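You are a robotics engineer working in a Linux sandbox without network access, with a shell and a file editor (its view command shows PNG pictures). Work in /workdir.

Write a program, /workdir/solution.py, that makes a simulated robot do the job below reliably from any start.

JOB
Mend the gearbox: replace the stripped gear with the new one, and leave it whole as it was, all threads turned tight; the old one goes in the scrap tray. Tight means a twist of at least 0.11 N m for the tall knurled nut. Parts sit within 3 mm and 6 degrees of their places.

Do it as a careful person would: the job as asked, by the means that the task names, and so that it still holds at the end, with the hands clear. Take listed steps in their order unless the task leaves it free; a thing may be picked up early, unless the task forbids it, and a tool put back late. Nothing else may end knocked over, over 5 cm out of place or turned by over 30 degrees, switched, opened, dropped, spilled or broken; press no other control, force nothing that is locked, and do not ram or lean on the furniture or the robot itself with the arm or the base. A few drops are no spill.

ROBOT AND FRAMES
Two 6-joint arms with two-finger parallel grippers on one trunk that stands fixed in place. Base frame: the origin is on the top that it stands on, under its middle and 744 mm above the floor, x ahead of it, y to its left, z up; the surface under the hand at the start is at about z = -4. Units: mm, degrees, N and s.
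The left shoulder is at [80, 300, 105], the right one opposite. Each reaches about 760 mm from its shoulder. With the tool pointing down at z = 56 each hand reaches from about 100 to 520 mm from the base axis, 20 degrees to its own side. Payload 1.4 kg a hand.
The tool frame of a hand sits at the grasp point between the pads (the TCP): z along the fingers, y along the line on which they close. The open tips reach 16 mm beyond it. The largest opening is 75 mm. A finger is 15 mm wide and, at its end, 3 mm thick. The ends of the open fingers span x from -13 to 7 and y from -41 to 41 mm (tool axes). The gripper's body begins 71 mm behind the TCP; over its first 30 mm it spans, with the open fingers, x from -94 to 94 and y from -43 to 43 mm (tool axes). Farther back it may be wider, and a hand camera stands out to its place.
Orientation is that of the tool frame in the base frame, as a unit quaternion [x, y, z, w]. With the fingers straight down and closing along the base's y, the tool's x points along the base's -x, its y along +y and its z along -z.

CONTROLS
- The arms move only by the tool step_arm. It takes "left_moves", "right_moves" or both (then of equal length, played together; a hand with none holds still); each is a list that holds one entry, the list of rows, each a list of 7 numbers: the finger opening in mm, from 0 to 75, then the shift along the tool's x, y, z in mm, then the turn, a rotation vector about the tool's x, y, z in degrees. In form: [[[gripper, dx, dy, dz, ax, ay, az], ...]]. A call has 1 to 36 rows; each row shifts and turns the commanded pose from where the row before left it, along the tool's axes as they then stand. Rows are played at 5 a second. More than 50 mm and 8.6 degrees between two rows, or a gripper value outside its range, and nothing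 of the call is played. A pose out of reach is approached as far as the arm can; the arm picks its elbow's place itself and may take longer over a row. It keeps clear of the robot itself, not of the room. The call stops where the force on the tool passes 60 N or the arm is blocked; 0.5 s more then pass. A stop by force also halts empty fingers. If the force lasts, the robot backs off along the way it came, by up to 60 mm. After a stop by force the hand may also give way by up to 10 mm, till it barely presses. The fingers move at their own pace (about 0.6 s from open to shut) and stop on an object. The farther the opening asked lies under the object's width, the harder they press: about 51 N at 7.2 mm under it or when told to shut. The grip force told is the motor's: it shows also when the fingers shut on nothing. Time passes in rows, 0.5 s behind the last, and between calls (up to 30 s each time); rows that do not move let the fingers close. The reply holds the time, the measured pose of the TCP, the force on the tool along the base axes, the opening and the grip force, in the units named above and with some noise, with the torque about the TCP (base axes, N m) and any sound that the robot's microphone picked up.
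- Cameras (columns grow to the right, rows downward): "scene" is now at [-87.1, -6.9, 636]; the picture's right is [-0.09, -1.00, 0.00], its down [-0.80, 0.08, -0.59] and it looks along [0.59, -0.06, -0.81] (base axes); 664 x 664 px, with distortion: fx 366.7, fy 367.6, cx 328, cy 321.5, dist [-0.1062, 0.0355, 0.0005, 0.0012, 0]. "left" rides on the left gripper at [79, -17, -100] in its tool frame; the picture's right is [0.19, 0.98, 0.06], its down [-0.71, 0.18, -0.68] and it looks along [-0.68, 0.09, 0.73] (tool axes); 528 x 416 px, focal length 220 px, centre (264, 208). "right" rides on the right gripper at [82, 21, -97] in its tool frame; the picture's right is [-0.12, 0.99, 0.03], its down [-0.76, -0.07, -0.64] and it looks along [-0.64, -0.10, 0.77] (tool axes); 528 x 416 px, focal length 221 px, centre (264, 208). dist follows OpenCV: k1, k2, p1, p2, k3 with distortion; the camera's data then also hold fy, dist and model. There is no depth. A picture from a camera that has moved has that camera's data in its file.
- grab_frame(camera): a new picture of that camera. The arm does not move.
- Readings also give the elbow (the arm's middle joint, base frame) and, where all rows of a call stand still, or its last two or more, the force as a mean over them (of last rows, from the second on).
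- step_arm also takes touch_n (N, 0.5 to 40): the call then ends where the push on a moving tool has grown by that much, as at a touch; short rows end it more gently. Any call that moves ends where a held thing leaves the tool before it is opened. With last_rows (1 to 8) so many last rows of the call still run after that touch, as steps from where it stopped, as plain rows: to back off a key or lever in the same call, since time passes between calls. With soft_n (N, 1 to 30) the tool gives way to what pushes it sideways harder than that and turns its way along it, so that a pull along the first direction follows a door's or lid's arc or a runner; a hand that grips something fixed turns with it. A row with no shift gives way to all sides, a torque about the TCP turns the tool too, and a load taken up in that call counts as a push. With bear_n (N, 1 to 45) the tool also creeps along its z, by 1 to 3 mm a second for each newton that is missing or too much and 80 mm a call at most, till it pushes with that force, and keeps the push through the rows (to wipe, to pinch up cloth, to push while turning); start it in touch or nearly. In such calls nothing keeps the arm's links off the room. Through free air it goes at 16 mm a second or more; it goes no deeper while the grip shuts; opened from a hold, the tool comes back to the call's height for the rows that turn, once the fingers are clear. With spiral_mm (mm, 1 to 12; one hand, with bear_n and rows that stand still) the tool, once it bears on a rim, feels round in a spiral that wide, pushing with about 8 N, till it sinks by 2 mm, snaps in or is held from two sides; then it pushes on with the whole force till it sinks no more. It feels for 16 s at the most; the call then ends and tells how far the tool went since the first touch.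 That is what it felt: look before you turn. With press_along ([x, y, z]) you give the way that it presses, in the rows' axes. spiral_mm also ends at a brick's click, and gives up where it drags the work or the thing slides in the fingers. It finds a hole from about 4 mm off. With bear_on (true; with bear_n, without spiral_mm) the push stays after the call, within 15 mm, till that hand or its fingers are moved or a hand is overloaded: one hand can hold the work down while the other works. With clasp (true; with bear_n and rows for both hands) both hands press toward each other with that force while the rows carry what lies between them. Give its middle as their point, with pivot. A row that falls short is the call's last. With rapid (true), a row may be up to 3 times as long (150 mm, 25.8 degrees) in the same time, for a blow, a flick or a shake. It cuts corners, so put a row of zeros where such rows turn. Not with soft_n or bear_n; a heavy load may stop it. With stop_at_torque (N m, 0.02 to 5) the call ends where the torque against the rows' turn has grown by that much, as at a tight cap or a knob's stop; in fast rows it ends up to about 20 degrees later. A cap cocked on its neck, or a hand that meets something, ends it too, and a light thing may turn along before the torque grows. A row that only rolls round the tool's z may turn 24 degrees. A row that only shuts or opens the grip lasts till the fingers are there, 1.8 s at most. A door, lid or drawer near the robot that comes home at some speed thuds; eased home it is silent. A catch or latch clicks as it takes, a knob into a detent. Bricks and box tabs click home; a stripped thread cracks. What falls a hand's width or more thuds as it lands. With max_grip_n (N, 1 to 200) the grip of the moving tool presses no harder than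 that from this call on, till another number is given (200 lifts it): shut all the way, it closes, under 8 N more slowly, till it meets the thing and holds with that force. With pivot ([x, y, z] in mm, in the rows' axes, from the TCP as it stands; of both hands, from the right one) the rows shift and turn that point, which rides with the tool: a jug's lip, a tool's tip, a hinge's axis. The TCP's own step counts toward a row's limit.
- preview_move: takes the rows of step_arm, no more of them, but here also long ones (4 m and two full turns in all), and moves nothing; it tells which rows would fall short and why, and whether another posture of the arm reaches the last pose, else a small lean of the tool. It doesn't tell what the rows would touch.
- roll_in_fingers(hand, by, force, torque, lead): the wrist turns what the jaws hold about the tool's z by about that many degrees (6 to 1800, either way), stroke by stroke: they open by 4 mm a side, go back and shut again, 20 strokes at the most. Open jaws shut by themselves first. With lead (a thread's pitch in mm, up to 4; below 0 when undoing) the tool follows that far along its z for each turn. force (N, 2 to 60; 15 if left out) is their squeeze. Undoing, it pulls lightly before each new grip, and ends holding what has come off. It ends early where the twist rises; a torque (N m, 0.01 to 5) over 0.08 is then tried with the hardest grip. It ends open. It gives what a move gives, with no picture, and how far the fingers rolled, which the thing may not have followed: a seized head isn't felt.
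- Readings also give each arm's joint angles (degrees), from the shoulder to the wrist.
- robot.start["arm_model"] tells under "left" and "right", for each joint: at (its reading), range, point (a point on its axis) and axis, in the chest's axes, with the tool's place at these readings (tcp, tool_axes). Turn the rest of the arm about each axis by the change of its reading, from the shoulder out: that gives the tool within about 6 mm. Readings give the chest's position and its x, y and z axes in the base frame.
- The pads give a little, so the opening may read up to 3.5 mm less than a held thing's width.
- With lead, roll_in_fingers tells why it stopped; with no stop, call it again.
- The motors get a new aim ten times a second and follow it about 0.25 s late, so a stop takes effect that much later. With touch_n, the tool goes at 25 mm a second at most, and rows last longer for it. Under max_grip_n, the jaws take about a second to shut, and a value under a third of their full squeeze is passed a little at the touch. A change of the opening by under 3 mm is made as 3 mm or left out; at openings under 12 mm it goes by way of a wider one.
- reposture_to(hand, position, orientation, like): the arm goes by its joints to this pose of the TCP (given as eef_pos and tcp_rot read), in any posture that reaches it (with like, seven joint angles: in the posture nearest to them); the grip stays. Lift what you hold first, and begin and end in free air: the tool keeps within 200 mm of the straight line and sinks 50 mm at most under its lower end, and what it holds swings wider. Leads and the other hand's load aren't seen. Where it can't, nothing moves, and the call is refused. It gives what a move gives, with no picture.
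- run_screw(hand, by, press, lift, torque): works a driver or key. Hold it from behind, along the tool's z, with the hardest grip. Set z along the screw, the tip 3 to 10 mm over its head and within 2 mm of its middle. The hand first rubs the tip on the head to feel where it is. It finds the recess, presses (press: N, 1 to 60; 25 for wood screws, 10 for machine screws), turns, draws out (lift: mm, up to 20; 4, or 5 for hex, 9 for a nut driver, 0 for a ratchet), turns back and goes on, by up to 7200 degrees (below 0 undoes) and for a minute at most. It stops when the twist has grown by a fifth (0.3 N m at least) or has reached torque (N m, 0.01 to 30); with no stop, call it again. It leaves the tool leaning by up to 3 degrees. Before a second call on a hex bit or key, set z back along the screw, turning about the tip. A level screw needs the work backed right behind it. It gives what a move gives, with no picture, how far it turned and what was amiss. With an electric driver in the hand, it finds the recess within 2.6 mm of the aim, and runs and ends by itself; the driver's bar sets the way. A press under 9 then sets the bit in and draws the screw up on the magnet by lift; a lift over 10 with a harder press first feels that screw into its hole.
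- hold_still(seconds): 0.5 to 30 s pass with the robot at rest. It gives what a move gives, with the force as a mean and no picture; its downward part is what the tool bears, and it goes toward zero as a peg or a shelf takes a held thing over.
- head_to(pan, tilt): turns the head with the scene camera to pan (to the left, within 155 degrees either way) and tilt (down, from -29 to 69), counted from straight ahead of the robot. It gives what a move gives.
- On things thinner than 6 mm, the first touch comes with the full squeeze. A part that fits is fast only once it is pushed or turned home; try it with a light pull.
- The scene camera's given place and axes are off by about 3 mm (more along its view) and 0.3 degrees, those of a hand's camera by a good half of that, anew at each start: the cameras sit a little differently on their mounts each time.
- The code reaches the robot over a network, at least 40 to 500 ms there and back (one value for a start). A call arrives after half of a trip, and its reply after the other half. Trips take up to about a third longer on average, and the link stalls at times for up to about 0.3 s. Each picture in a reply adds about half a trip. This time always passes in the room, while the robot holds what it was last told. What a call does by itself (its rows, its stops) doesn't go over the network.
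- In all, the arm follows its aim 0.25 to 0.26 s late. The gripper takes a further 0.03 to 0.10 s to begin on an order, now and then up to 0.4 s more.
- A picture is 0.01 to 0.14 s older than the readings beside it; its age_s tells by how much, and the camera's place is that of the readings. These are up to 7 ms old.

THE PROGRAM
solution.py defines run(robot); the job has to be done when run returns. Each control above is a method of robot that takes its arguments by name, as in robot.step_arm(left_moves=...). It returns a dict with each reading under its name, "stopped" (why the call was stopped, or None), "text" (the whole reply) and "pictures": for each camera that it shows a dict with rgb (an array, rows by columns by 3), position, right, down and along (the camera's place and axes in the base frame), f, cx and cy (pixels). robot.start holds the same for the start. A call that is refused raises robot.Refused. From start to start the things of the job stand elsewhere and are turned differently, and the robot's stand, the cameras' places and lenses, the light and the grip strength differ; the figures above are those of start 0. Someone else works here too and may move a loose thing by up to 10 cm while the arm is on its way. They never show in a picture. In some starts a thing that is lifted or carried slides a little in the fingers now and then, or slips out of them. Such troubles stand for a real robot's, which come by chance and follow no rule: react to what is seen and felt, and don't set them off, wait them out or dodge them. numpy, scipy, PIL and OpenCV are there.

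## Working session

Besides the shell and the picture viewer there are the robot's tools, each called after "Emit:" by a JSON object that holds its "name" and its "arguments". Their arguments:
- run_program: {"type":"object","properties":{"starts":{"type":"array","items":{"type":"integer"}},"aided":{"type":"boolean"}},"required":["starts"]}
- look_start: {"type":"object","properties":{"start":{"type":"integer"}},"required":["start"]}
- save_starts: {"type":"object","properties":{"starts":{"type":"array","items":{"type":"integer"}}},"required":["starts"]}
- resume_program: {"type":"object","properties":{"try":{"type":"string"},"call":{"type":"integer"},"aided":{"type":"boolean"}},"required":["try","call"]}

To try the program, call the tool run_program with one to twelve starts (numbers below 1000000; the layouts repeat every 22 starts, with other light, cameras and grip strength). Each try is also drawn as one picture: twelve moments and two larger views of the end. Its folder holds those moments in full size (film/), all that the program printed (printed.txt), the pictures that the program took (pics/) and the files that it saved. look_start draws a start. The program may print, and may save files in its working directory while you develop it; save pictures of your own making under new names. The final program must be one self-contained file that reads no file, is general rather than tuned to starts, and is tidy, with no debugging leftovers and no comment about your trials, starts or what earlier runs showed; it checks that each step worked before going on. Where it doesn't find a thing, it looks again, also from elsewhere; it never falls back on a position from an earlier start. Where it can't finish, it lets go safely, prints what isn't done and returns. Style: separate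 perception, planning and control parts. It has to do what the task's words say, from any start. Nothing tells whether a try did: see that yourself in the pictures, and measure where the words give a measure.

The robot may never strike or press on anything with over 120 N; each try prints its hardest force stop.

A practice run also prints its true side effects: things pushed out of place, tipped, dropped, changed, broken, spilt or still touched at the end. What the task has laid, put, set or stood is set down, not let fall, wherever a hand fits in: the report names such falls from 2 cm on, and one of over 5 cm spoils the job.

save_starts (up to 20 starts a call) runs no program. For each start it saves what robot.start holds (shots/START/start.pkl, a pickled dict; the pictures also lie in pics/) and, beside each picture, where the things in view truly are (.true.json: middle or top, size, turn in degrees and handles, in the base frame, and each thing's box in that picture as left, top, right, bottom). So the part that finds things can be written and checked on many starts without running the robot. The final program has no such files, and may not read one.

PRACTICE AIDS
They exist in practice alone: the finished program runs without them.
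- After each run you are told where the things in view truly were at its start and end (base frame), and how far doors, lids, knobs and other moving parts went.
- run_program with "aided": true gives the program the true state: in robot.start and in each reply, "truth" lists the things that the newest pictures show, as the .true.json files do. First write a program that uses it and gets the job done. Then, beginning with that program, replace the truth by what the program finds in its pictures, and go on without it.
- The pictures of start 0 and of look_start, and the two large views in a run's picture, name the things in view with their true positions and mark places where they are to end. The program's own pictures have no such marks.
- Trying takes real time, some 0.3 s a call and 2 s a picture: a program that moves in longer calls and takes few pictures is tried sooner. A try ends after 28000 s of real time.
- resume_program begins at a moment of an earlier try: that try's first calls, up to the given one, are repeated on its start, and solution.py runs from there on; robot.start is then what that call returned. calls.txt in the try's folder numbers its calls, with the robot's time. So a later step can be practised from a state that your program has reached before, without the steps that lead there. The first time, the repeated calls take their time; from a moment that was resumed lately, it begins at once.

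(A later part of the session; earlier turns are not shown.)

```bash
cd /workdir && diff -ru bak/src24 src
```

```text
diff -ru bak/src24/10_geometry.py src/10_geometry.py
--- bak/src24/10_geometry.py	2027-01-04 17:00:34.732648176 +0000
+++ src/10_geometry.py	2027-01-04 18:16:07.911053358 +0000
@@ -1,5 +1,6 @@
+from contextlib import suppress
 from functools import cached_property, lru_cache
-from itertools import product
+from itertools import product, takewhile
 
 import cv2
 import numpy as np
diff -ru bak/src24/20_models.py src/20_models.py
--- bak/src24/20_models.py	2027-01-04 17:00:34.732617516 +0000
+++ src/20_models.py	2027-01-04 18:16:07.911573519 +0000
@@ -5,7 +5,7 @@
 # A part's frame has its origin in the middle of its underside.
 
 BOARD_TOP, RIM = 18.5, 69.0
-STUD_X, STUD_TOP, THREAD_LENGTH, PITCH = 48.0, 83.4, 4.3, 0.8
+STUD_X, STUD_TOP, THREAD_LENGTH, PITCH = 48.0, 83.4, 4.7, 0.8
 SHAFT_FOOT, SHAFT_TOP = np.array([-11.0, -3.0, 58.2]), 75.8
 MOTOR_AXIS = (0, 20.6, 60.1)
 EAR, LID_ROOF, LID_TOP = 3.2, 17.4, 28.4
@@ -28,10 +28,10 @@
     *(Round((s * STUD_X, 0, 0), [(RIM, 2.47), (STUD_TOP, 2.47)]) for s in (-1, 1)),
     Round(SHAFT_FOOT * [1, 1, 0], [(59.3, 2.46), (SHAFT_TOP, 2.46)])]
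 LID = [
-    Block((-37, 37), (-29.95, 29.95), (0, LID_ROOF)),
-    Block((-59.2, 59.2), (-8.85, 8.85), (0, EAR)),
+    Block((-37, 37), (-29.95, 29.95), (0, LID_ROOF)), rectangle(34.15, 27.15, 0),
+    *(Block((s * 34.5, s * 59.2), (-8.85, 8.85), (0, EAR)) for s in (-1, 1)),
     Block((-15.5, 15.5), (-5.05, 5.05), (LID_ROOF, LID_TOP)),
-    *(ring((s * STUD_X, 0, EAR), 3.4, 10) for s in (-1, 1))]
+    *(ring((s * STUD_X, 0, z), 3.4, 10) for s in (-1, 1) for z in (0, EAR))]
 NUT = [Round((0, 0, 0), [(0, NUT_RADIUS), (NUT_HEIGHT, NUT_RADIUS)],
              rings=[(0, NUT_RADIUS), (NUT_HEIGHT, 7.65)], spacing=1.2)]
 GEAR = [
@@ -60,6 +60,8 @@
         Block((-94, 0), (-85, 85), (-90, -64), sharp=False)]
 CAMERA_AND_WRIST = [Block((35, 102), (-45, 45), (-130, -76)),
                     Block((-112, -5), (-36, 36), (-290, -130))]
+# A ball round the fifth joint that holds its motor, however the wrist is turned.
+WRIST_MOTOR = [Round((0, 0, 0), [(-56, 26), (-25, 58), (25, 58), (56, 26)], sharp=False)]
 
 
 @lru_cache(maxsize=64)
diff -ru bak/src24/25_bench.py src/25_bench.py
--- bak/src24/25_bench.py	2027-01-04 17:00:34.732540406 +0000
+++ src/25_bench.py	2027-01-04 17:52:23.501095052 +0000
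@@ -61,6 +61,9 @@
         lowest = self.body(pose).hull[:, 2].min()
         return pose.shifted(spot - np.r_[self.centre(pose)[:2], lowest])
 
+    def turned_over(self, pose):
+        return pose @ about(self.centre(Pose()), np.r_[0, 0, 0, 180 * X])
+
     def is_on_its_pin(self, pose):
         offset = self.seat.inv @ pose
         return (np.hypot(*offset.p[:2]) < 3.5 and -4 < offset.p[2] < self.proud + 3.5
diff -ru bak/src24/45_parts.py src/45_parts.py
--- bak/src24/45_parts.py	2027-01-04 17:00:34.732667046 +0000
+++ src/45_parts.py	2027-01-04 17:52:23.501658832 +0000
@@ -118,6 +118,27 @@
     return sign * facing * (min(spot, 0.3) - 0.15)
 
 
+def measure_part(pictures, part, guess):
+    """Just how a part lies, and which way up, from close pictures; None if they don't show it."""
+    guesses = [guess]
+    if isinstance(part, Gear) and tilt_of(guess) > 90:  # its disc alone fits either way up
+        guesses.append(part.turned_over(guess))
+    pose, merit = max((triangulate(pictures, part, pose, doubt_of(2, 2, 4, 4)) for pose in guesses),
+                      key=lambda entry: entry[1])
+    if merit < BORNE_OUT or not part.bench.has_room_for(part, pose):
+        return None
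+    if isinstance(part, Nut) and sum(signs_of_bore(one, part, pose) for one in pictures) < 0:
+        pose = part.turned_over(pose)
+    elif not part.round and (pose.R @ X) @ (part.pose.R @ X) < 0:
+        pose = pose @ upright((0, 0, 0), 180)
+    if tilt_of(pose) < 6:
+        pose = about(part.centre(pose), np.r_[0, 0, 0, turn_vector(swing(pose.R @ Z, Z))]) @ pose
+    height = part.body(pose).hull[:, 2].min() - part.bench.table
+    if abs(height) < 7:
+        pose = pose.shifted(-Z * height / 2)
+    return triangulate(pictures, part, pose, doubt_of(1, 0.1, 0.1, 1))[0]
+
+
 def shows_tray(picture, bench, screens):
     """Whether the tray's floor is red all over, as far as it shows where it is thought to be."""
     corners = bench.tray.shapes[0].hull[:8]
diff -ru bak/src24/55_tracking.py src/55_tracking.py
--- bak/src24/55_tracking.py	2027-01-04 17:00:34.732704936 +0000
+++ src/55_tracking.py	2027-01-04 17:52:23.499003640 +0000
@@ -20,8 +20,9 @@
     tool, mount, origin = estimate.true_tool(joints), estimate.mount(), bench.gearbox.p
     picture.pose = tool @ mount
     marks = [bench.frame] + ([bench.lid.body()] if bench.lid.state == SEATED else [])
-    screens = picture.hands + [part.body() for part in bench.parts if part.state != LOST
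-                               and (part is not bench.lid or part.state != SEATED)]
+    screens = picture.hands + [bench.tray] + [
+        part.body() for part in bench.parts
+        if part.state != LOST and (part is not bench.lid or part.state != SEATED)]
 
     def apparent_tool(state):
         camera = estimate.true_tool(joints, state) @ estimate.mount(state)
diff -ru bak/src24/60_planning.py src/60_planning.py
--- bak/src24/60_planning.py	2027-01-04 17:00:34.732720276 +0000
+++ src/60_planning.py	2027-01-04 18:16:07.910391468 +0000
@@ -9,6 +9,7 @@
 ROLLS = range(-119, 120, 17)  # out of step with the knurls, over which the twist ripples
 SQUARE = 25   # a grip that leans no more than this will do to fit a part
 DETOUR = 20   # the cost of having to put a part down on its way
+HOVER = 16    # a part that is to be put down is first brought this high over its spot
 SIDEWAYS = 360  # the arms hide what lies beyond them, so the hands stay within this y
 
 
@@ -84,12 +85,13 @@
         bench, tool = self.bench, arm.estimate.true_tool(joints)
         tips, hand = Body(fingers(opening), tool), Body(PALM + CAMERA_AND_WRIST, tool)
         things = bench.things(without)
-        gaps = [min(body.hull[:, 2].min() - bench.table + spare,
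-                    *(body.gap_to(thing) for thing in things))
-                for body, spare in ((tips, 3), (hand, 3))]
+        read, (_, shoulder, elbow, wrist, motor, _), _ = arm.chain.forward(joints)
+        bulge = Body(WRIST_MOTOR, Pose(p=tool(read.inv(motor))))
+        tips_gap, *hand_gaps = (min(body.hull[:, 2].min() - bench.table + 3,
+                                    *(body.gap_to(thing) for thing in things))
+                                for body in (tips, hand, bulge))
         idle = next(Body(fingers(WIDE_OPEN) + hand.shapes, other.rest)
                     for other in self.arms if other is not arm)
-        shoulder, elbow, wrist = arm.chain.forward(joints)[1][1:4]
         upper_arm, forearm = np.linspace(shoulder, elbow, 12), np.linspace(elbow, wrist, 12)
         own = min(np.linalg.norm(hand.hull - upper_arm[:, None], axis=2).min() - 40,
                   bench.stand.distance(forearm).min() - 40,
@@ -97,7 +99,7 @@
                   tips.gap_to(bench.stand) + 15,
                   hand.gap_to(bench.stand),
                   hand.gap_to(idle, 70) - 22)
-        return *gaps, own
+        return tips_gap, min(hand_gaps), own
 
     def _from_strange(self, tool):
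         """The hand's gap to things of unknown shape, which like the leaflet may lean back."""
@@ -130,10 +132,10 @@
             lambda pose: self.strain(arm, pose @ grip, opening_for(part, grip), part, rise),
             lambda pose: arm.admits(pose @ grip), patience=4)
 
-    def _grips(self, part, pose, step=20):
+    def _grips(self, part, pose, finely=False):
         """Grips on a part at this pose that come from above, with the fingers closing level."""
         down, grips = pose.R.T @ -Z, []
-        stands = tilt_of(pose) < 12
+        stands, step = tilt_of(pose) < 12, 6 if finely else 20
         for spin in range(0, 360, step if part.round else 180):
             azimuth = spin + (heading(down) if part.round else 0)
             ahead = grip_on(part, azimuth, 0).R.T @ down
@@ -142,6 +144,8 @@
                 leans = range(-40, 41, 8) if stands else plumb + np.arange(-39, 40, 3)
                 grips += [grip_on(part, azimuth, lean) for lean in leans]
         if isinstance(part, Nut) and abs(down[2]) < 0.3:
+            if finely:
+                grips += [grip.shifted(Z * shift) for grip in grips[::2] for shift in (-8, 7)]
             grips += [grip_on(part, heading(down) + slant, 90) @ upright((0, 0, 0), roll)
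                       for slant in range(-30, 31, 10) for roll in (-90, 90)]
         return grips
@@ -178,8 +182,8 @@
         unfit = {arm: 2 * (arm is not active) + stretch(arm, pose.p)
                  + stretch(arm, (target or pose).p) for arm in self.arms}
 
-        def options(step):
-            for grip in self._grips(part, pose, step):
+        def options(finely):
+            for grip in self._grips(part, pose, finely):
                 price = lean_of(grip) / 10
                 if lean_of(grip) > SQUARE:
                     price += DETOUR * (3 if self._standing_tilt(part, grip) is None else 1)
@@ -191,7 +195,7 @@
         def allowed(option):
             return option[0].admits(pose @ option[1])
 
-        return cheapest(options(20), cost, allowed) or cheapest(options(6), cost, allowed)
+        return cheapest(options(False), cost, allowed) or cheapest(options(True), cost, allowed)
 
     def _free_spots(self, part, radius, arms, taken):
         """Spots on bare table that these arms reach, each with its price, the best first."""
@@ -228,7 +232,8 @@
                     yield price + roll / 150, attitude.shifted(spot)
 
         def cost(pose):
-            strain, tilt = self.strain(arm, pose @ grip, opening, part), tilt_of(pose)
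+            tilt = tilt_of(pose)
+            strain = self.strain(arm, pose @ grip, opening, part, HOVER if tilt > 1 else 0)
             if abs(tilt - part.rests[1]) > 0.5 or strain == np.inf:
                 return strain
             return strain + min([DETOUR] + [
@@ -236,10 +241,13 @@
                 for other in self._grips(part, pose)
                 if lean_of(other) < tilt - 26 and self._standing_tilt(part, other) is not None])
 
+        def allowed(pose):
+            return arm.admits(pose @ grip) and self.route(arm, (pose @ grip).shifted(Z * HOVER))
+
         standing, lying = self._standing_tilt(part, grip), max(part.rests[1], lean_of(grip) - 32)
         for tilt, spare in product([lying] if standing is None else [standing, lying], (15, 0)):
             radius = part.radius + spare * (part.round + bool(tilt))
-            pose = cheapest(options(tilt, radius), cost, lambda pose: arm.admits(pose @ grip))
+            pose = cheapest(options(tilt, radius), cost, allowed)
             if pose is not None:
                 break
         return pose
@@ -310,8 +318,9 @@
 
         def ascent(tool, height):
             rise = max(height - lowest(tool), 0)
-            return [eased_joints(arm, tool.shifted(Z * z))
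-                    for z in np.linspace(0, rise, int(np.ceil(rise / 16)) + 1)]
+            path = (eased_joints(arm, tool.shifted(Z * z))
+                    for z in np.linspace(0, rise, int(np.ceil(rise / 16)) + 1))
+            return list(takewhile(lambda joints: arm.chain.room(joints) > -3, path))
 
         def clearance(joints):
             gaps = list(self._clearances(arm, joints, arm.opening, None))
@@ -336,8 +345,8 @@
             if best[0] > (min(arm.margin, 5) if retreat else arm.margin):
                 break
             up, down = ascent(start, height), ascent(goal, height)[::-1]
-            if min(arm.chain.room(joints) for joints in up + down) < -3:
-                continue
+            if not (up and down):
+                break
             across = crossing(up[-1], down[0], retreat)
             gaps = [clearance(joints) for joints in across]
             gap = min(gaps) if np.argmin(gaps) else max(gaps[0], 1)
diff -ru bak/src24/75_scout.py src/75_scout.py
--- bak/src24/75_scout.py	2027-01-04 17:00:34.732738666 +0000
+++ src/75_scout.py	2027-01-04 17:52:23.502221152 +0000
@@ -131,22 +131,10 @@
     def _measure(self, part, pose):
         top = np.r_[part.centre(pose)[:2], part.body(pose).hull[:, 2].max()]
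         pictures = self.look_round(top, 35, 3 if tilt_of(pose) < 12 else 5)
-        pose, merit = triangulate(pictures, part, pose, doubt_of(2, 2, 4, 4))
-        if merit < BORNE_OUT or not self.bench.has_room_for(part, pose):
-            return False
-        if isinstance(part, Nut) and sum(signs_of_bore(one, part, pose) for one in pictures) < 0:
-            pose = pose @ about(part.centre(Pose()), np.r_[0, 0, 0, 180 * X])
-        elif not part.round and (pose.R @ X) @ (part.pose.R @ X) < 0:
-            pose = pose @ upright((0, 0, 0), 180)
-        if tilt_of(pose) < 6:
-            righting = np.r_[0, 0, 0, turn_vector(swing(pose.R @ Z, Z))]
-            pose = about(part.centre(pose), righting) @ pose
-        height = part.body(pose).hull[:, 2].min() - self.bench.table
-        if abs(height) < 7:
-            pose = pose.shifted(-Z * height / 2)
-        pose = triangulate(pictures, part, pose, doubt_of(1, 0.1, 0.1, 1))[0]
-        part.put(SEATED if part.is_on_its_pin(pose) else LOOSE, pose)
-        return True
+        pose = measure_part(pictures, part, pose)
+        if pose is not None:
+            part.put(SEATED if part.is_on_its_pin(pose) else LOOSE, pose)
+        return pose is not None
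 
     def confirm(self, part, doubt):
         """See a part where it is thought to lie, if need be from other sides; returns its pose."""
diff -ru bak/src24/80_skills.py src/80_skills.py
--- bak/src24/80_skills.py	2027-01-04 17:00:34.732754926 +0000
+++ src/80_skills.py	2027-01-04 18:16:07.912102599 +0000
@@ -110,7 +110,7 @@
         pose = self.planner.parking(self.arm, part, part.place.inv, next_arm or self.arm)
         if pose is None:
             raise Trouble(f"there is no room on the table for the {part.name}")
-        self.scout.travel((pose @ part.place.inv).shifted(Z * 16))
+        self.scout.travel((pose @ part.place.inv).shifted(Z * HOVER))
         self.scout.check_hold(part)
         self._stand(part, pose)
 
@@ -278,8 +278,12 @@
             arm.grip(max(arm.opening, 30))
 
     def leave(self):
-        """Put down what is held, and take the hands clear."""
-        load = self.bench.load_of(self.arm)
+        """Put down what is held, if need be on whatever lies below, and take the hands clear."""
+        arm, load = self.arm, self.bench.load_of(self.arm)
         if load:
-            self.park(load)
+            with suppress(Trouble):
+                self.park(load)
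+        if self.bench.load_of(arm):
+            arm.lower(arm.aim.shifted(Z * (self.bench.table - load.body().hull[:, 2].min())))
+            self._let_go(load, LOST)
         self.scout.withdraw()
```

```bash
cd /workdir && cat src/60_planning.py
```

```text
# =====================================================================================
# Planning
# =====================================================================================
# A grip is the tool's pose in a part's frame. Its lean is about the line on which the
# fingers close, so the pads stay flat on the part. A roll counts from the way to the arm's base.

DOWN = np.diag([1.0, -1, -1])
WIDE_OPEN, SPARE_OPENING = 75, 13
ROLLS = range(-119, 120, 17)  # out of step with the knurls, over which the twist ripples
SQUARE = 25   # a grip that leans no more than this will do to fit a part
DETOUR = 20   # the cost of having to put a part down on its way
HOVER = 16    # a part that is to be put down is first brought this high over its spot
SIDEWAYS = 360  # the arms hide what lies beyond them, so the hands stay within this y


def grip_on(part, azimuth, lean):
    R = turn(Z * azimuth) @ DOWN @ turn(Y * lean)
    return Pose(R, part.handle(R @ Z)[0] * part.bench.scale - R @ Z * (TIP - PAD))


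def lean_of(tool):
    return angle_between(tool.R @ Z, -Z)


def width_in(part, grip):
    by_the_ends = abs(grip.R[2, 1]) > 0.7
    return (2 * part.middle if by_the_ends else part.handle(grip.R @ Z)[1]) * part.bench.scale


def opening_for(part, grip):
    return round(width_in(part, grip) + SPARE_OPENING)


def roll_of(arm, tool):
    return wrap(heading(tool.R @ Y) + 90 - heading(arm.chain.base - tool.p))


def spins(part, pose):
    """All the ways of having a part at a pose that look alike."""
    return [pose @ upright((0, 0, 0), yaw) for yaw in (range(0, 360, 20) if part.round else [0])]


def penalty(value, least, ample):
    return np.inf if value < least else 2 * (max(ample - value, 0) / (ample - least)) ** 2


def stretch(arm, point):
    """The price of working far out, where an arm is less sure."""
    return np.clip((level_distance(point, arm.chain.base) - 440) / 20, 0, 5)


def cheapest(options, cost_of, allowed, patience=40):
    """Of (price, option) pairs, the allowed option whose price plus cost is lowest, or None."""
    least, best = np.inf, None
    for price, option in sorted(options, key=lambda entry: entry[0]):
        patience -= least < DETOUR
        if price + 0.1 > least or patience < 0:
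            break
        total = price + cost_of(option)
        if total < least and allowed(option):
            least, best = total, option
    return best


def eased_joints(arm, tool, near=None):
    """Joint angles for a pose; where the wrist falls short of it, the fingers lean outward."""
    outward = np.cross(level(heading(tool.p - arm.chain.base)), Z)
    for _ in range(16):
        joints = arm.estimate.joints_for(tool, near)
        excess = 10 if joints is None else joints[3] - (arm.chain.high[3] - 2)
        if excess < 0.2:
            break
        tool = tool.nudged(np.r_[0, 0, 0, outward * excess * 0.6])
    return joints


class Planner:
    """Chooses hands, grips, places and ways that the arms reach and that keep clear of things."""

    def __init__(self, bench, arms):
        self.bench, self.arms = bench, arms

    def _clearances(self, arm, joints, opening, without):
        """Gaps of the fingers and of the hand behind them, and the hand's gap to the robot."""
        bench, tool = self.bench, arm.estimate.true_tool(joints)
        tips, hand = Body(fingers(opening), tool), Body(PALM + CAMERA_AND_WRIST, tool)
        things = bench.things(without)
        read, (_, shoulder, elbow, wrist, motor, _), _ = arm.chain.forward(joints)
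        bulge = Body(WRIST_MOTOR, Pose(p=tool(read.inv(motor))))
        tips_gap, *hand_gaps = (min(body.hull[:, 2].min() - bench.table + 3,
                                    *(body.gap_to(thing) for thing in things))
                                for body in (tips, hand, bulge))
        idle = next(Body(fingers(WIDE_OPEN) + hand.shapes, other.rest)
                    for other in self.arms if other is not arm)
        upper_arm, forearm = np.linspace(shoulder, elbow, 12), np.linspace(elbow, wrist, 12)
        own = min(np.linalg.norm(hand.hull - upper_arm[:, None], axis=2).min() - 40,
                  bench.stand.distance(forearm).min() - 40,
                  SIDEWAYS - abs(tool.p[1]),
                  tips.gap_to(bench.stand) + 15,
                  hand.gap_to(bench.stand),
                  hand.gap_to(idle, 70) - 22)
        return tips_gap, min(hand_gaps), own

    def _from_strange(self, tool):
        """The hand's gap to things of unknown shape, which like the leaflet may lean back."""
        points = Body(PALM + CAMERA_AND_WRIST, tool).hull
        setback = 0.32 * (points[:, 2:] - self.bench.table) * unit(points * [1, 1, 0])
        return self.bench.floor_plan.from_strange(points - setback).min()

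    def strain(self, arm, tool, opening, without=None, rise=0.0):
        """How awkward a pose and a straight rise from it are; infinite if impossible."""
        if not 120 < level_distance(tool.p, arm.chain.base) < 640:
            return np.inf
        joints = arm.estimate.joints_for(tool)
        room = arm.chain.room(joints)
        if rise and room > 0:
            raised = arm.estimate.joints_for(tool.shifted(Z * rise), joints)
            room = min(room, arm.chain.room(raised))
        if room < 2.5:
            return np.inf
        tips, hand, own = self._clearances(arm, joints, opening, without)
        return (penalty(room, 2.5, 10) + penalty(tips, 0.5, 3) + 2 * penalty(hand, 3, 18)
                + 2 * penalty(own, 3, 28) + 4 * penalty(self._from_strange(tool), -5, 25))

    def placing(self, arm, part, grip, target, rise=0.0):
        """The best way for a part in this grip to be at a target, or None."""
        if lean_of(grip) > SQUARE + 8:
            return None
        options = [(abs(roll_of(arm, pose @ grip)) / 200, pose) for pose in spins(part, target)]
        return cheapest(
            [option for option in options if option[0] < 0.62],
            lambda pose: self.strain(arm, pose @ grip, opening_for(part, grip), part, rise),
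            lambda pose: arm.admits(pose @ grip), patience=4)

    def _grips(self, part, pose, finely=False):
        """Grips on a part at this pose that come from above, with the fingers closing level."""
        down, grips = pose.R.T @ -Z, []
        stands, step = tilt_of(pose) < 12, 6 if finely else 20
        for spin in range(0, 360, step if part.round else 180):
            azimuth = spin + (heading(down) if part.round else 0)
            ahead = grip_on(part, azimuth, 0).R.T @ down
            plumb = np.degrees(np.arctan2(ahead[0], ahead[2]))
            if abs(ahead[1]) < (0.25 if part.round else 0.65):
                leans = range(-40, 41, 8) if stands else plumb + np.arange(-39, 40, 3)
                grips += [grip_on(part, azimuth, lean) for lean in leans]
        if isinstance(part, Nut) and abs(down[2]) < 0.3:
            if finely:
                grips += [grip.shifted(Z * shift) for grip in grips[::2] for shift in (-8, 7)]
            grips += [grip_on(part, heading(down) + slant, 90) @ upright((0, 0, 0), roll)
                      for slant in range(-30, 31, 10) for roll in (-90, 90)]
        return grips

    def _tilted(self, grip, tilt):
        """The attitude that tilts a part so far the way that makes the tool lean less."""
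        return turn(unit(np.cross(grip.R @ Z, -Z)) * tilt)

    def _standing_tilt(self, part, grip):
        """The least tilt at which the part can be let go to stand upright, or None."""
        hand = Body(PALM + CAMERA_AND_WRIST, grip).hull
        for tilt in np.linspace(0, part.topples, 5):
            if part.resting(self._tilted(grip, tilt), np.zeros(3))(hand)[:, 2].min() > 2.5:
                return tilt
        return None

    def grasp(self, part, target, active, rise=0.0):
        """The arm and the grip that bring a part to a target, or else to the table on its way."""
        pose, detours = part.pose, {}

        def cost(option):
            arm, grip = option
            lift = part.pin + 4 if part.state == SEATED else 0
            strain = self.strain(arm, pose @ grip, opening_for(part, grip), part, lift)
            if strain == np.inf or target is None or lean_of(grip) > SQUARE:
                return strain
            kind = arm.side, round(grip.R[2, 0], 2), part.round or grip.R[1, 1] > 0
            if kind not in detours:
                placed = self.placing(arm, part, grip, target, rise)
                detours[kind] = DETOUR if placed is None else self.strain(
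                    arm, placed @ grip, opening_for(part, grip), part, rise)
            return strain + detours[kind]

        unfit = {arm: 2 * (arm is not active) + stretch(arm, pose.p)
                 + stretch(arm, (target or pose).p) for arm in self.arms}

        def options(finely):
            for grip in self._grips(part, pose, finely):
                price = lean_of(grip) / 10
                if lean_of(grip) > SQUARE:
                    price += DETOUR * (3 if self._standing_tilt(part, grip) is None else 1)
                for arm in self.arms:
                    roll = abs(roll_of(arm, pose @ grip))
                    if roll < 135:
                        yield price + roll / 200 + unfit[arm], (arm, grip)

        def allowed(option):
            return option[0].admits(pose @ option[1])

        return cheapest(options(False), cost, allowed) or cheapest(options(True), cost, allowed)

    def _free_spots(self, part, radius, arms, taken):
        """Spots on bare table that these arms reach, each with its price, the best first."""
        bench, plan = self.bench, self.bench.floor_plan
        spots = table_grid(15, bench.table, (60, WORK_X[1]), (-270, 271)).reshape(-1, 3)
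        spots = spots[plan.bare_round(spots) > radius]
        room = plan.bare_round(spots)
        for body in bench.things(part)[1:] + taken:
            room = np.minimum(room, body.distance(spots + 2 * Z) - 15)
        price = (level_distance(spots, part.centre()) / 80 + np.maximum(radius + 25 - room, 0) / 20
                 + np.maximum(120 - plan.from_strange(spots), 0) / 40)
        usable = room > radius
        for arm in arms:
            reach = level_distance(spots, arm.chain.base)
            usable &= (reach > 195) & (reach < 440)
            price += (np.maximum(np.abs(reach - 310) - 70, 0) / 35) ** 2
        order = np.flatnonzero(usable)[np.argsort(price[usable])]
        return list(zip(price[order], spots[order]))

    def parking(self, arm, part, grip, next_arm):
        """A pose at which to let go of a part on the table, for the next arm to take it from."""
        lid, taken, opening = self.bench.lid, [], opening_for(part, grip)
        if part is not lid and lid.state == self.bench.old_gear.state == SEATED:
            taken = [lid.body(lid.resting(lid.pose.R, spot))
                     for _, spot in self._free_spots(lid, lid.radius, [arm], [])[:1]]

        def options(tilt, radius):
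            attitudes = [part.resting(turn(Z * yaw) @ self._tilted(grip, tilt), np.zeros(3))
                         for yaw in heading(part.pose.R @ X) + np.arange(0, 360, 30)]
            spots = self._free_spots(part, radius, [arm, next_arm], taken)
            for (price, spot), attitude in product(spots[:60] + spots[60::3], attitudes):
                roll = abs(roll_of(arm, attitude.shifted(spot) @ grip))
                if roll < 125 + tilt / 4:
                    yield price + roll / 150, attitude.shifted(spot)

        def cost(pose):
            tilt = tilt_of(pose)
            strain = self.strain(arm, pose @ grip, opening, part, HOVER if tilt > 1 else 0)
            if abs(tilt - part.rests[1]) > 0.5 or strain == np.inf:
                return strain
            return strain + min([DETOUR] + [
                self.strain(next_arm, pose @ other, opening, part)
                for other in self._grips(part, pose)
                if lean_of(other) < tilt - 26 and self._standing_tilt(part, other) is not None])

        def allowed(pose):
            return arm.admits(pose @ grip) and self.route(arm, (pose @ grip).shifted(Z * HOVER))

        standing, lying = self._standing_tilt(part, grip), max(part.rests[1], lean_of(grip) - 32)
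        for tilt, spare in product([lying] if standing is None else [standing, lying], (15, 0)):
            radius = part.radius + spare * (part.round + bool(tilt))
            pose = cheapest(options(tilt, radius), cost, allowed)
            if pose is not None:
                break
        return pose

    def stance(self, nut, active):
        """The arm and a run of grips, turning anticlockwise, with which to turn a nut."""
        best = 60, None
        for arm in sorted(self.arms, key=lambda arm: arm is not active):
            home = heading(nut.seat.inv(arm.chain.base))
            for lean in (0, -6, -12, -18):
                price, run = 5 * abs(lean) + 80 * (arm is not active), []
                if ROLLS[-1] - ROLLS[0] + 120 - price <= best[0]:
                    break
                for roll in ROLLS:
                    grip = grip_on(nut, home + roll, lean)
                    strain = self.strain(arm, nut.seat @ grip, opening_for(nut, grip), nut, nut.pin)
                    run = run + [grip] if strain < 6 else []
                    merit = (len(run) - 1) * ROLLS.step + 120 - price
                    if len(run) > 4 and merit > best[0]:
                        best = merit, (arm, run)
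        return best[1]

    def nearer_arm(self, point, active):
        """The arm to work at a point: the active one, unless the other is much better placed."""
        def awkwardness(arm):
            reach = level_distance(point, arm.chain.base)
            return max(reach - 430, 160 - reach, 0) + 15 * (arm is not active)
        return min(self.arms, key=awkwardness)

    def lookouts(self, arm, point, height, count):
        """Poses of the open hand that look at a point from different sides, in a handy order."""
        def cost(pose):
            joints = eased_joints(arm, pose)
            if arm.chain.room(joints) < 1:
                return np.inf
            tool = arm.estimate.true_tool(joints)
            camera = tool @ arm.estimate.mount()
            screens = self.bench.frame, Body(fingers(WIDE_OPEN) + PALM, tool)
            sees = angle_between(camera.R @ Z, point - camera.p) < 36 and not any(
                body.hides(camera.p, point[None], 3)[0] for body in screens)
            clear = sees and min(self._clearances(arm, joints, WIDE_OPEN, None)) > arm.margin
            return 0 if clear and self._from_strange(tool) > 12 else np.inf

        home, found = heading(arm.chain.base - point), {}
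        above = point + level(home) * max(level_distance(point, arm.chain.base) - 430, 0)
        shifts = [np.zeros(3)] + [level(way) * far for far in (35, 70) for way in range(0, 360, 60)]
        for roll in (60, -60, 0, 100, -100, 30, -30):
            R = turn(Z * (home + roll)) @ DOWN
            pose = cheapest([(rise + np.linalg.norm(shift),
                              Pose(R, above + shift + Z * (height + rise) - 10 * R @ X))
                             for rise in (0, 25, 55, 95) for shift in shifts], cost, arm.admits)
            if pose is not None:
                found[roll] = arm.estimate.true_tool(eased_joints(arm, pose))
            if len(found) == count:
                break
        return [found[roll] for roll in sorted(found, reverse=bool(roll_of(arm, arm.aim) > 0))]

    def route(self, arm, goal):
        """Joint angles that lead to a pose: up, across as low as is safe, and down.

        Where no straight way across is clear, the arm draws in to swing round."""
        bench, load, start = self.bench, self.bench.load_of(arm), arm.aim

        def lowest(tool):
            bodies = [Body(fingers(arm.opening) + PALM + CAMERA_AND_WRIST, tool)]
            bodies += [load.body(tool @ load.place)] if load else []
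            return min(body.hull[:, 2].min() for body in bodies) - bench.table

        def ascent(tool, height):
            rise = max(height - lowest(tool), 0)
            path = (eased_joints(arm, tool.shifted(Z * z))
                    for z in np.linspace(0, rise, int(np.ceil(rise / 16)) + 1))
            return list(takewhile(lambda joints: arm.chain.room(joints) > -3, path))

        def clearance(joints):
            gaps = list(self._clearances(arm, joints, arm.opening, None))
            tool = arm.estimate.true_tool(joints)
            if load:
                body = load.body(tool @ load.place)
                gaps += [body.gap_to(thing) for thing in bench.things() + [bench.stand]]
            return min(*gaps, max(self._from_strange(tool), 1))

        def crossing(first, last, retreat):
            share = np.array([0, 1, 1, 1, 1, 0]) * retreat
            drawn = [end + (arm.tucked - end) * share for end in (first, last)]
            path = [first]
            for corner in (*drawn, last):
                count = np.ceil(np.abs((corner - path[-1]) / [4, 4, 4, 6, 6, 14]).max())
                path += list(np.linspace(path[-1], corner, int(count) + 1)[1:])
            return path

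        best = 0, None
        near = level_distance(start.p, goal.p) < 30
        for retreat, height in product((0, 0.4, 1), (0 if near else 42, 75, 105, 120, 140, 170)):
            if best[0] > (min(arm.margin, 5) if retreat else arm.margin):
                break
            up, down = ascent(start, height), ascent(goal, height)[::-1]
            if not (up and down):
                break
            across = crossing(up[-1], down[0], retreat)
            gaps = [clearance(joints) for joints in across]
            gap = min(gaps) if np.argmin(gaps) else max(gaps[0], 1)
            if gap > best[0] + (best[1] is not None):
                best = gap, up[1:] + across[1:] + down[1:] + down[-1:]
        return best[1]
```

```bash
cd /workdir && cat src/80_skills.py src/90_job.py
```

```text
# =====================================================================================
# Control: handling the parts
# =====================================================================================

# Where to try a part that doesn't go on its pin, along the tool's x and y.
PECKS = [(0, 0), (0, 0), (2, 0), (-2, 0), (0, 2), (0, -2), (3.8, 0), (0, 0), (-3.8, 0),
         (2.4, 2), (-2.4, 2), (2.4, -2), (-2.4, -2)]


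class TwistGauge:
    """Tells a nut's twist from the wrist's own drag and from the noise of the readings."""

    TIGHT, NOISE = 0.11, 0.06  # N m

    def __init__(self):
        self.readings, self.firm = [0.05], []

    def note(self, torque):
        twist = torque - min(np.median(self.readings), 0.08)
        self.readings.append(torque)
        if twist > self.TIGHT + self.NOISE:
            self.firm.append(twist)

    @property
    def tight(self):
        return len(self.firm) >= 3 or max(self.firm, default=0) > 3 * self.TIGHT


class Mechanic:
    """Takes, puts, fits and turns the parts, and checks each time that it worked."""

    def __init__(self, link, bench):
        self.bench = bench
        self.planner = Planner(bench, link.arms)
        self.scout = Scout(link, bench, self.planner)

    @property
    def arm(self):
        return self.scout.arm

    def _close_on(self, part, grip):
        self.arm.grip(0)
        if not -4.5 < self.arm.width - width_in(part, grip) < 3:
            self.arm.grip(opening_for(part, grip))
            part.lose()
            raise Trouble(f"the fingers didn't close on the {part.name}")

    def _choose_hand(self, part, target, rise):
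        """Put the best arm to work. A plan made before its hand was calibrated is made anew."""
        plan = self.planner.grasp(part, target, self.arm, rise)
        if plan is None:
            part.lose()
            raise Trouble(f"no hand gets at the {part.name}")
        sure = plan[0].calibrated
        self.scout.use(plan[0])
        return plan if sure else self._choose_hand(part, target, rise)

    def take(self, part, target=None, rise=0.0):
        """Pick a part up, if possible with a grip that can bring it to the target."""
        self.scout.find(part)
        arm, grip = self._choose_hand(part, target, rise)
        back = Pose(p=-Z * (22 if lean_of(grip) <= SQUARE else 32))
        self.scout.travel(part.pose @ grip @ back)
        if part.state == SEATED:
            self.scout.look()
        else:
            part.put(LOOSE, self.scout.confirm(part, doubt_of(3, 0.4, 0.2, 3)))
            if np.linalg.norm(arm.aim.change_to(part.pose @ grip @ back)) > 5:
                self.scout.use(arm)
                self.scout.travel(part.pose @ grip @ back)
        arm.grip(opening_for(part, grip))
        arm.settle(part.pose @ grip @ Pose(p=-13 * Z), within=1)
        arm.move(part.pose @ grip, step=3, free=False)
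        if np.linalg.norm(arm.tool.p - arm.aim.p) > 4:
            part.lose()
            raise Trouble(f"the fingers met something on their way to the {part.name}")
        arm.settle(part.pose @ grip, within=0.5, tries=4)
        self._close_on(part, grip)
        lift = part.pin + 12 if part.state == SEATED else 14
        along_pads = (arm.tool.inv(part.pose(grip.p))) * [1, 0, 1]
        part.put(HELD, arm.tool @ grip.inv.shifted(along_pads), arm)
        arm.move(arm.aim.shifted(Z * lift), step=3, free=False)

    def _let_go(self, part, state):
        arm = self.arm
        arm.relax()
        opening = opening_for(part, part.place.inv)
        part.put(state, part.pose)
        arm.grip(opening)
        arm.move((arm.aim @ Pose(p=-16 * Z)).shifted(8 * Z), step=4)

    def _stand(self, part, pose):
        """Lower a held part till the ground under this pose bears it, and let go."""
        tool = pose @ part.place.inv
        self.arm.move(tool.shifted(Z * 12))
        self.arm.settle(tool.shifted(Z * 12), within=1, tries=3)
        if not -12 < self.arm.lower(tool) < 11:
            self.bench.floor_plan.shun(pose.p)
            raise Trouble(f"the {part.name} didn't meet the ground where it should")
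        stands = tilt_of(pose) < 1
        self._let_go(part, LOOSE if stands else LOST)
        if stands:
            part.put(LOOSE, upright(part.pose.p, heading(part.pose.R @ X)))
            part.put(LOOSE, self.scout.confirm(part, doubt_of(2, 0.4, 0.2, 2)))

    def park(self, part, next_arm=None):
        """Stand a part on the table, as near upright as the grip allows."""
        if part.state != HELD:
            self.take(part)
        pose = self.planner.parking(self.arm, part, part.place.inv, next_arm or self.arm)
        if pose is None:
            raise Trouble(f"there is no room on the table for the {part.name}")
        self.scout.travel((pose @ part.place.inv).shifted(Z * HOVER))
        self.scout.check_hold(part)
        self._stand(part, pose)

    def _fetch(self, part, target, rise):
        """Get a part into a hand that can have it at the target; returns the pose for it there."""
        for _ in range(6):
            if part.state != HELD:
                self.take(part, target(), rise)
            pose = self.planner.placing(self.arm, part, part.place.inv, target(), rise)
            if pose is not None:
                return pose
            self.park(part, min(self.planner.arms,
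                                key=lambda arm: level_distance(arm.chain.base, target().p)))
        raise Trouble(f"no grip on the {part.name} brings it to its place")

    def scrap(self, part):
        """Lay a part in the middle of the tray."""
        bench = self.bench
        pose = self._fetch(part, lambda: bench.tray.pose.shifted(Z * TRAY_FLOOR), 0)
        self.scout.travel((pose @ part.place.inv).shifted(Z * (TRAY_RIM + 15)))
        if not shows_tray(self.scout.check_hold(part), bench, [part.body(), bench.frame]):
            before = bench.tray.pose.p
            self.scout.find_tray()
            if level_distance(before, bench.tray.pose.p) > 6:
                raise Trouble("the scrap tray has been moved")
            self.scout.travel((pose @ part.place.inv).shifted(Z * (TRAY_RIM + 15)))
        self._stand(part, pose)
        if not bench.in_tray(part):
            raise Trouble(f"the {part.name} isn't in the tray")

    def fit(self, part):
        """Slip a part over its studs or its shaft."""
        self.scout.find(part)
        if part.state == SEATED:
            return
        spin = part.seat.inv @ self._fetch(part, lambda: part.seat, part.pin + 4)
        spin, arm = Pose(spin.R), self.arm
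        clear, slide = part.pin + 4, 3.0
        self.scout.travel((part.seat @ spin @ part.place.inv).shifted(Z * (clear + 9)))
        for peck in PECKS:
            self.scout.check_hold(part, slide)
            tool = part.seat @ spin @ part.place.inv
            tool = tool.shifted(tool.R[:, :2] @ peck * [1, 1, 0])
            arm.settle(tool.shifted(Z * clear))
            height = arm.lower(tool)
            if height < part.proud + 2.5:
                break
            arm.relax()
            arm.move(tool.shifted(Z * (height + part.pin - part.proud)), step=3, free=False)
            part.put(HELD, part.pose.shifted(Z * np.clip(part.pin - height, -8, 0)), arm)
            slide = 0.7 if height > part.pin - 2 else 4.0
        else:
            self.park(part)
            raise Trouble(f"the {part.name} doesn't go on")
        self._let_go(part, LOOSE)
        part.put(LOOSE, part.seat.shifted(Z * part.proud))
        pose = self.scout.confirm(part, doubt_of(0.7, 3, 1, 0.7))
        part.put(SEATED if part.is_on_its_pin(pose) else LOST, pose)
        if part.state != SEATED:
            raise Trouble(f"the {part.name} isn't down in its seat")

    def _stand_over(self, nut, way):
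        """Bring the open fingers over a nut; returns the grips of a stroke in that way."""
        self.scout.use(self.arm)
        stance = self.planner.stance(nut, self.arm)
        if stance is None:
            raise Trouble(f"no hand can turn the {nut.name}")
        self.scout.use(stance[0])
        stroke = stance[1][::way]
        nut.place = Pose(p=Z * np.clip(nut.place.p[2], 0, THREAD_LENGTH))
        self.scout.travel((nut.pose @ stroke[0]).shifted(Z * 22))
        self.scout.look()
        self.arm.grip(opening_for(nut, stroke[0]))
        self.arm.settle((nut.pose @ stroke[0]).shifted(Z * 13), within=1)
        return stroke

    def _take_hold(self, nut, stroke):
        self.arm.settle(nut.pose @ stroke[0], within=0.6, tries=5)
        self._close_on(nut, stroke[0])

    def _turn(self, nut, grips, way, push):
        """Turn a nut through these grips, following its thread."""
        poses = []
        for grip in grips:
            height = nut.place.p[2] + way * PITCH * ROLLS.step / 360
            nut.place = Pose(p=Z * np.clip(height, 0, THREAD_LENGTH))
            poses.append(nut.pose @ grip)
        self.arm.go_through(poses, push=push, free=False)

    def _release(self, nut, stroke):
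        self.arm.follow([self.arm.target], free=False)
        self.arm.grip(opening_for(nut, stroke[0]))

    def _go_back(self, nut, stroke):
        self._release(nut, stroke)
        self.arm.go_through([nut.pose @ grip for grip in stroke[-2::-1]])

    def unscrew(self, nut):
        """Turn a nut, pulling lightly, till it comes off its stud."""
        stroke = self._stand_over(nut, 1)
        arm = self.arm
        for _ in range(0, 12 * 360, (len(stroke) - 1) * ROLLS.step):
            self._take_hold(nut, stroke)
            self._turn(nut, stroke + stroke[-1:], 1, push=-7)
            if (arm.tool.p - arm.aim.p)[2] > 5:
                nut.put(HELD, arm.tool @ stroke[-1].inv, arm)
                arm.target = arm.joints
                arm.move((nut.seat @ stroke[-1]).shifted(Z * (nut.pin + 16)), step=4)
                return
            self._go_back(nut, stroke)
        raise Trouble(f"the {nut.name} doesn't come off")

    def tighten(self, nut):
        """Turn a nut down till it has clearly taken more twist than is asked."""
        stroke = self._stand_over(nut, -1)
        arm, gauge = self.arm, TwistGauge()
        for _ in range(0, 12 * 360, (len(stroke) - 1) * ROLLS.step):
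            self._take_hold(nut, stroke)
            ahead = stroke[1:]
            while ahead and not gauge.tight:
                self._turn(nut, ahead[:2], -1, push=4)
                gauge.note(arm.torque[2])
                ahead = ahead[2:]
            if gauge.tight:
                break
            self._go_back(nut, stroke)
        self._release(nut, stroke)
        arm.move(arm.aim.shifted(Z * 24), step=4)
        height = nut.seat.inv(self.scout.confirm(nut, doubt_of(0.5, 3, 0.5, 0.5)).p)[2]
        if not gauge.tight or height > THREAD_LENGTH - 1:
            raise Trouble(f"the {nut.name} isn't tight on the lid")
        print(f"The {nut.name} is tight, at {np.median(gauge.firm):.2f} N m.")

    def take_off(self, part):
        """Take a part off the gearbox, and stand it on the table."""
        self.scout.find(part)
        if part.state == SEATED and isinstance(part, Nut):
            self.unscrew(part)
        for _ in range(6):
            self.scout.find(part)
            if (part.state == LOOSE and tilt_of(part.pose) < 6
                    and self.bench.frame.gap_to(part.body()) > 8):
                return
            self.park(part)
        raise Trouble(f"the {part.name} doesn't stay upright")

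    def screw_on(self, nut):
        self.fit(nut)
        self.tighten(nut)

    def recover(self):
        """After trouble: see whether the load is still there, and back away from the work."""
        arm, load = self.arm, self.bench.load_of(self.arm)
        arm.relax()
        if load and arm.width < width_in(load, load.place.inv) - 6:
            load.lose()
        elif not load and arm.opening == 0:
            arm.grip(round(arm.width) + SPARE_OPENING)
        try:
            rise = np.clip(self.bench.table + 150 - arm.aim.p[2], 0, 25)
            arm.move(arm.aim.shifted(Z * rise), free=False)
        except OutOfReach:
            arm.move(arm.aim.shifted(30 * unit(arm.rest.p - arm.aim.p)), free=False)
        if not self.bench.load_of(arm):
            arm.grip(max(arm.opening, 30))

    def leave(self):
        """Put down what is held, if need be on whatever lies below, and take the hands clear."""
        arm, load = self.arm, self.bench.load_of(self.arm)
        if load:
            with suppress(Trouble):
                self.park(load)
        if self.bench.load_of(arm):
            arm.lower(arm.aim.shifted(Z * (self.bench.table - load.body().hull[:, 2].min())))
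            self._let_go(load, LOST)
        self.scout.withdraw()
# =====================================================================================
# The job
# =====================================================================================


def attempt(mechanic, action, *arguments, tries=6):
    """Carry out a step, starting it anew after trouble; tells whether it worked."""
    for index in range(tries):
        try:
            if index:
                mechanic.recover()
            action(*arguments)
            return True
        except Trouble as trouble:
            print(f"Trouble: {trouble}.")
    return False


def run(robot):
    try:
        link = Link(robot)
        bench = survey(link)
    except Trouble as trouble:
        print(f"Nothing is done: {trouble}.")
        return
    mechanic = Mechanic(link, bench)
    steps = [("find", mechanic.scout.find, bench.new_gear),
             *(("take off", mechanic.take_off, part) for part in (*bench.nuts, bench.lid)),
             ("scrap", mechanic.scrap, bench.old_gear),
             ("fit", mechanic.fit, bench.new_gear),
             ("fit", mechanic.fit, bench.lid),
             *(("screw on", mechanic.screw_on, nut) for nut in bench.nuts[::-1])]
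    while steps and attempt(mechanic, *steps[0][1:]):
        steps.pop(0)
    undone = [f"{verb} the {part.name}" for verb, _, part in steps]
    if not attempt(mechanic, mechanic.leave):
        undone.append("take the hands clear")
    print(f"Not done: {', '.join(undone)}." if undone else "The gearbox is mended.")
```

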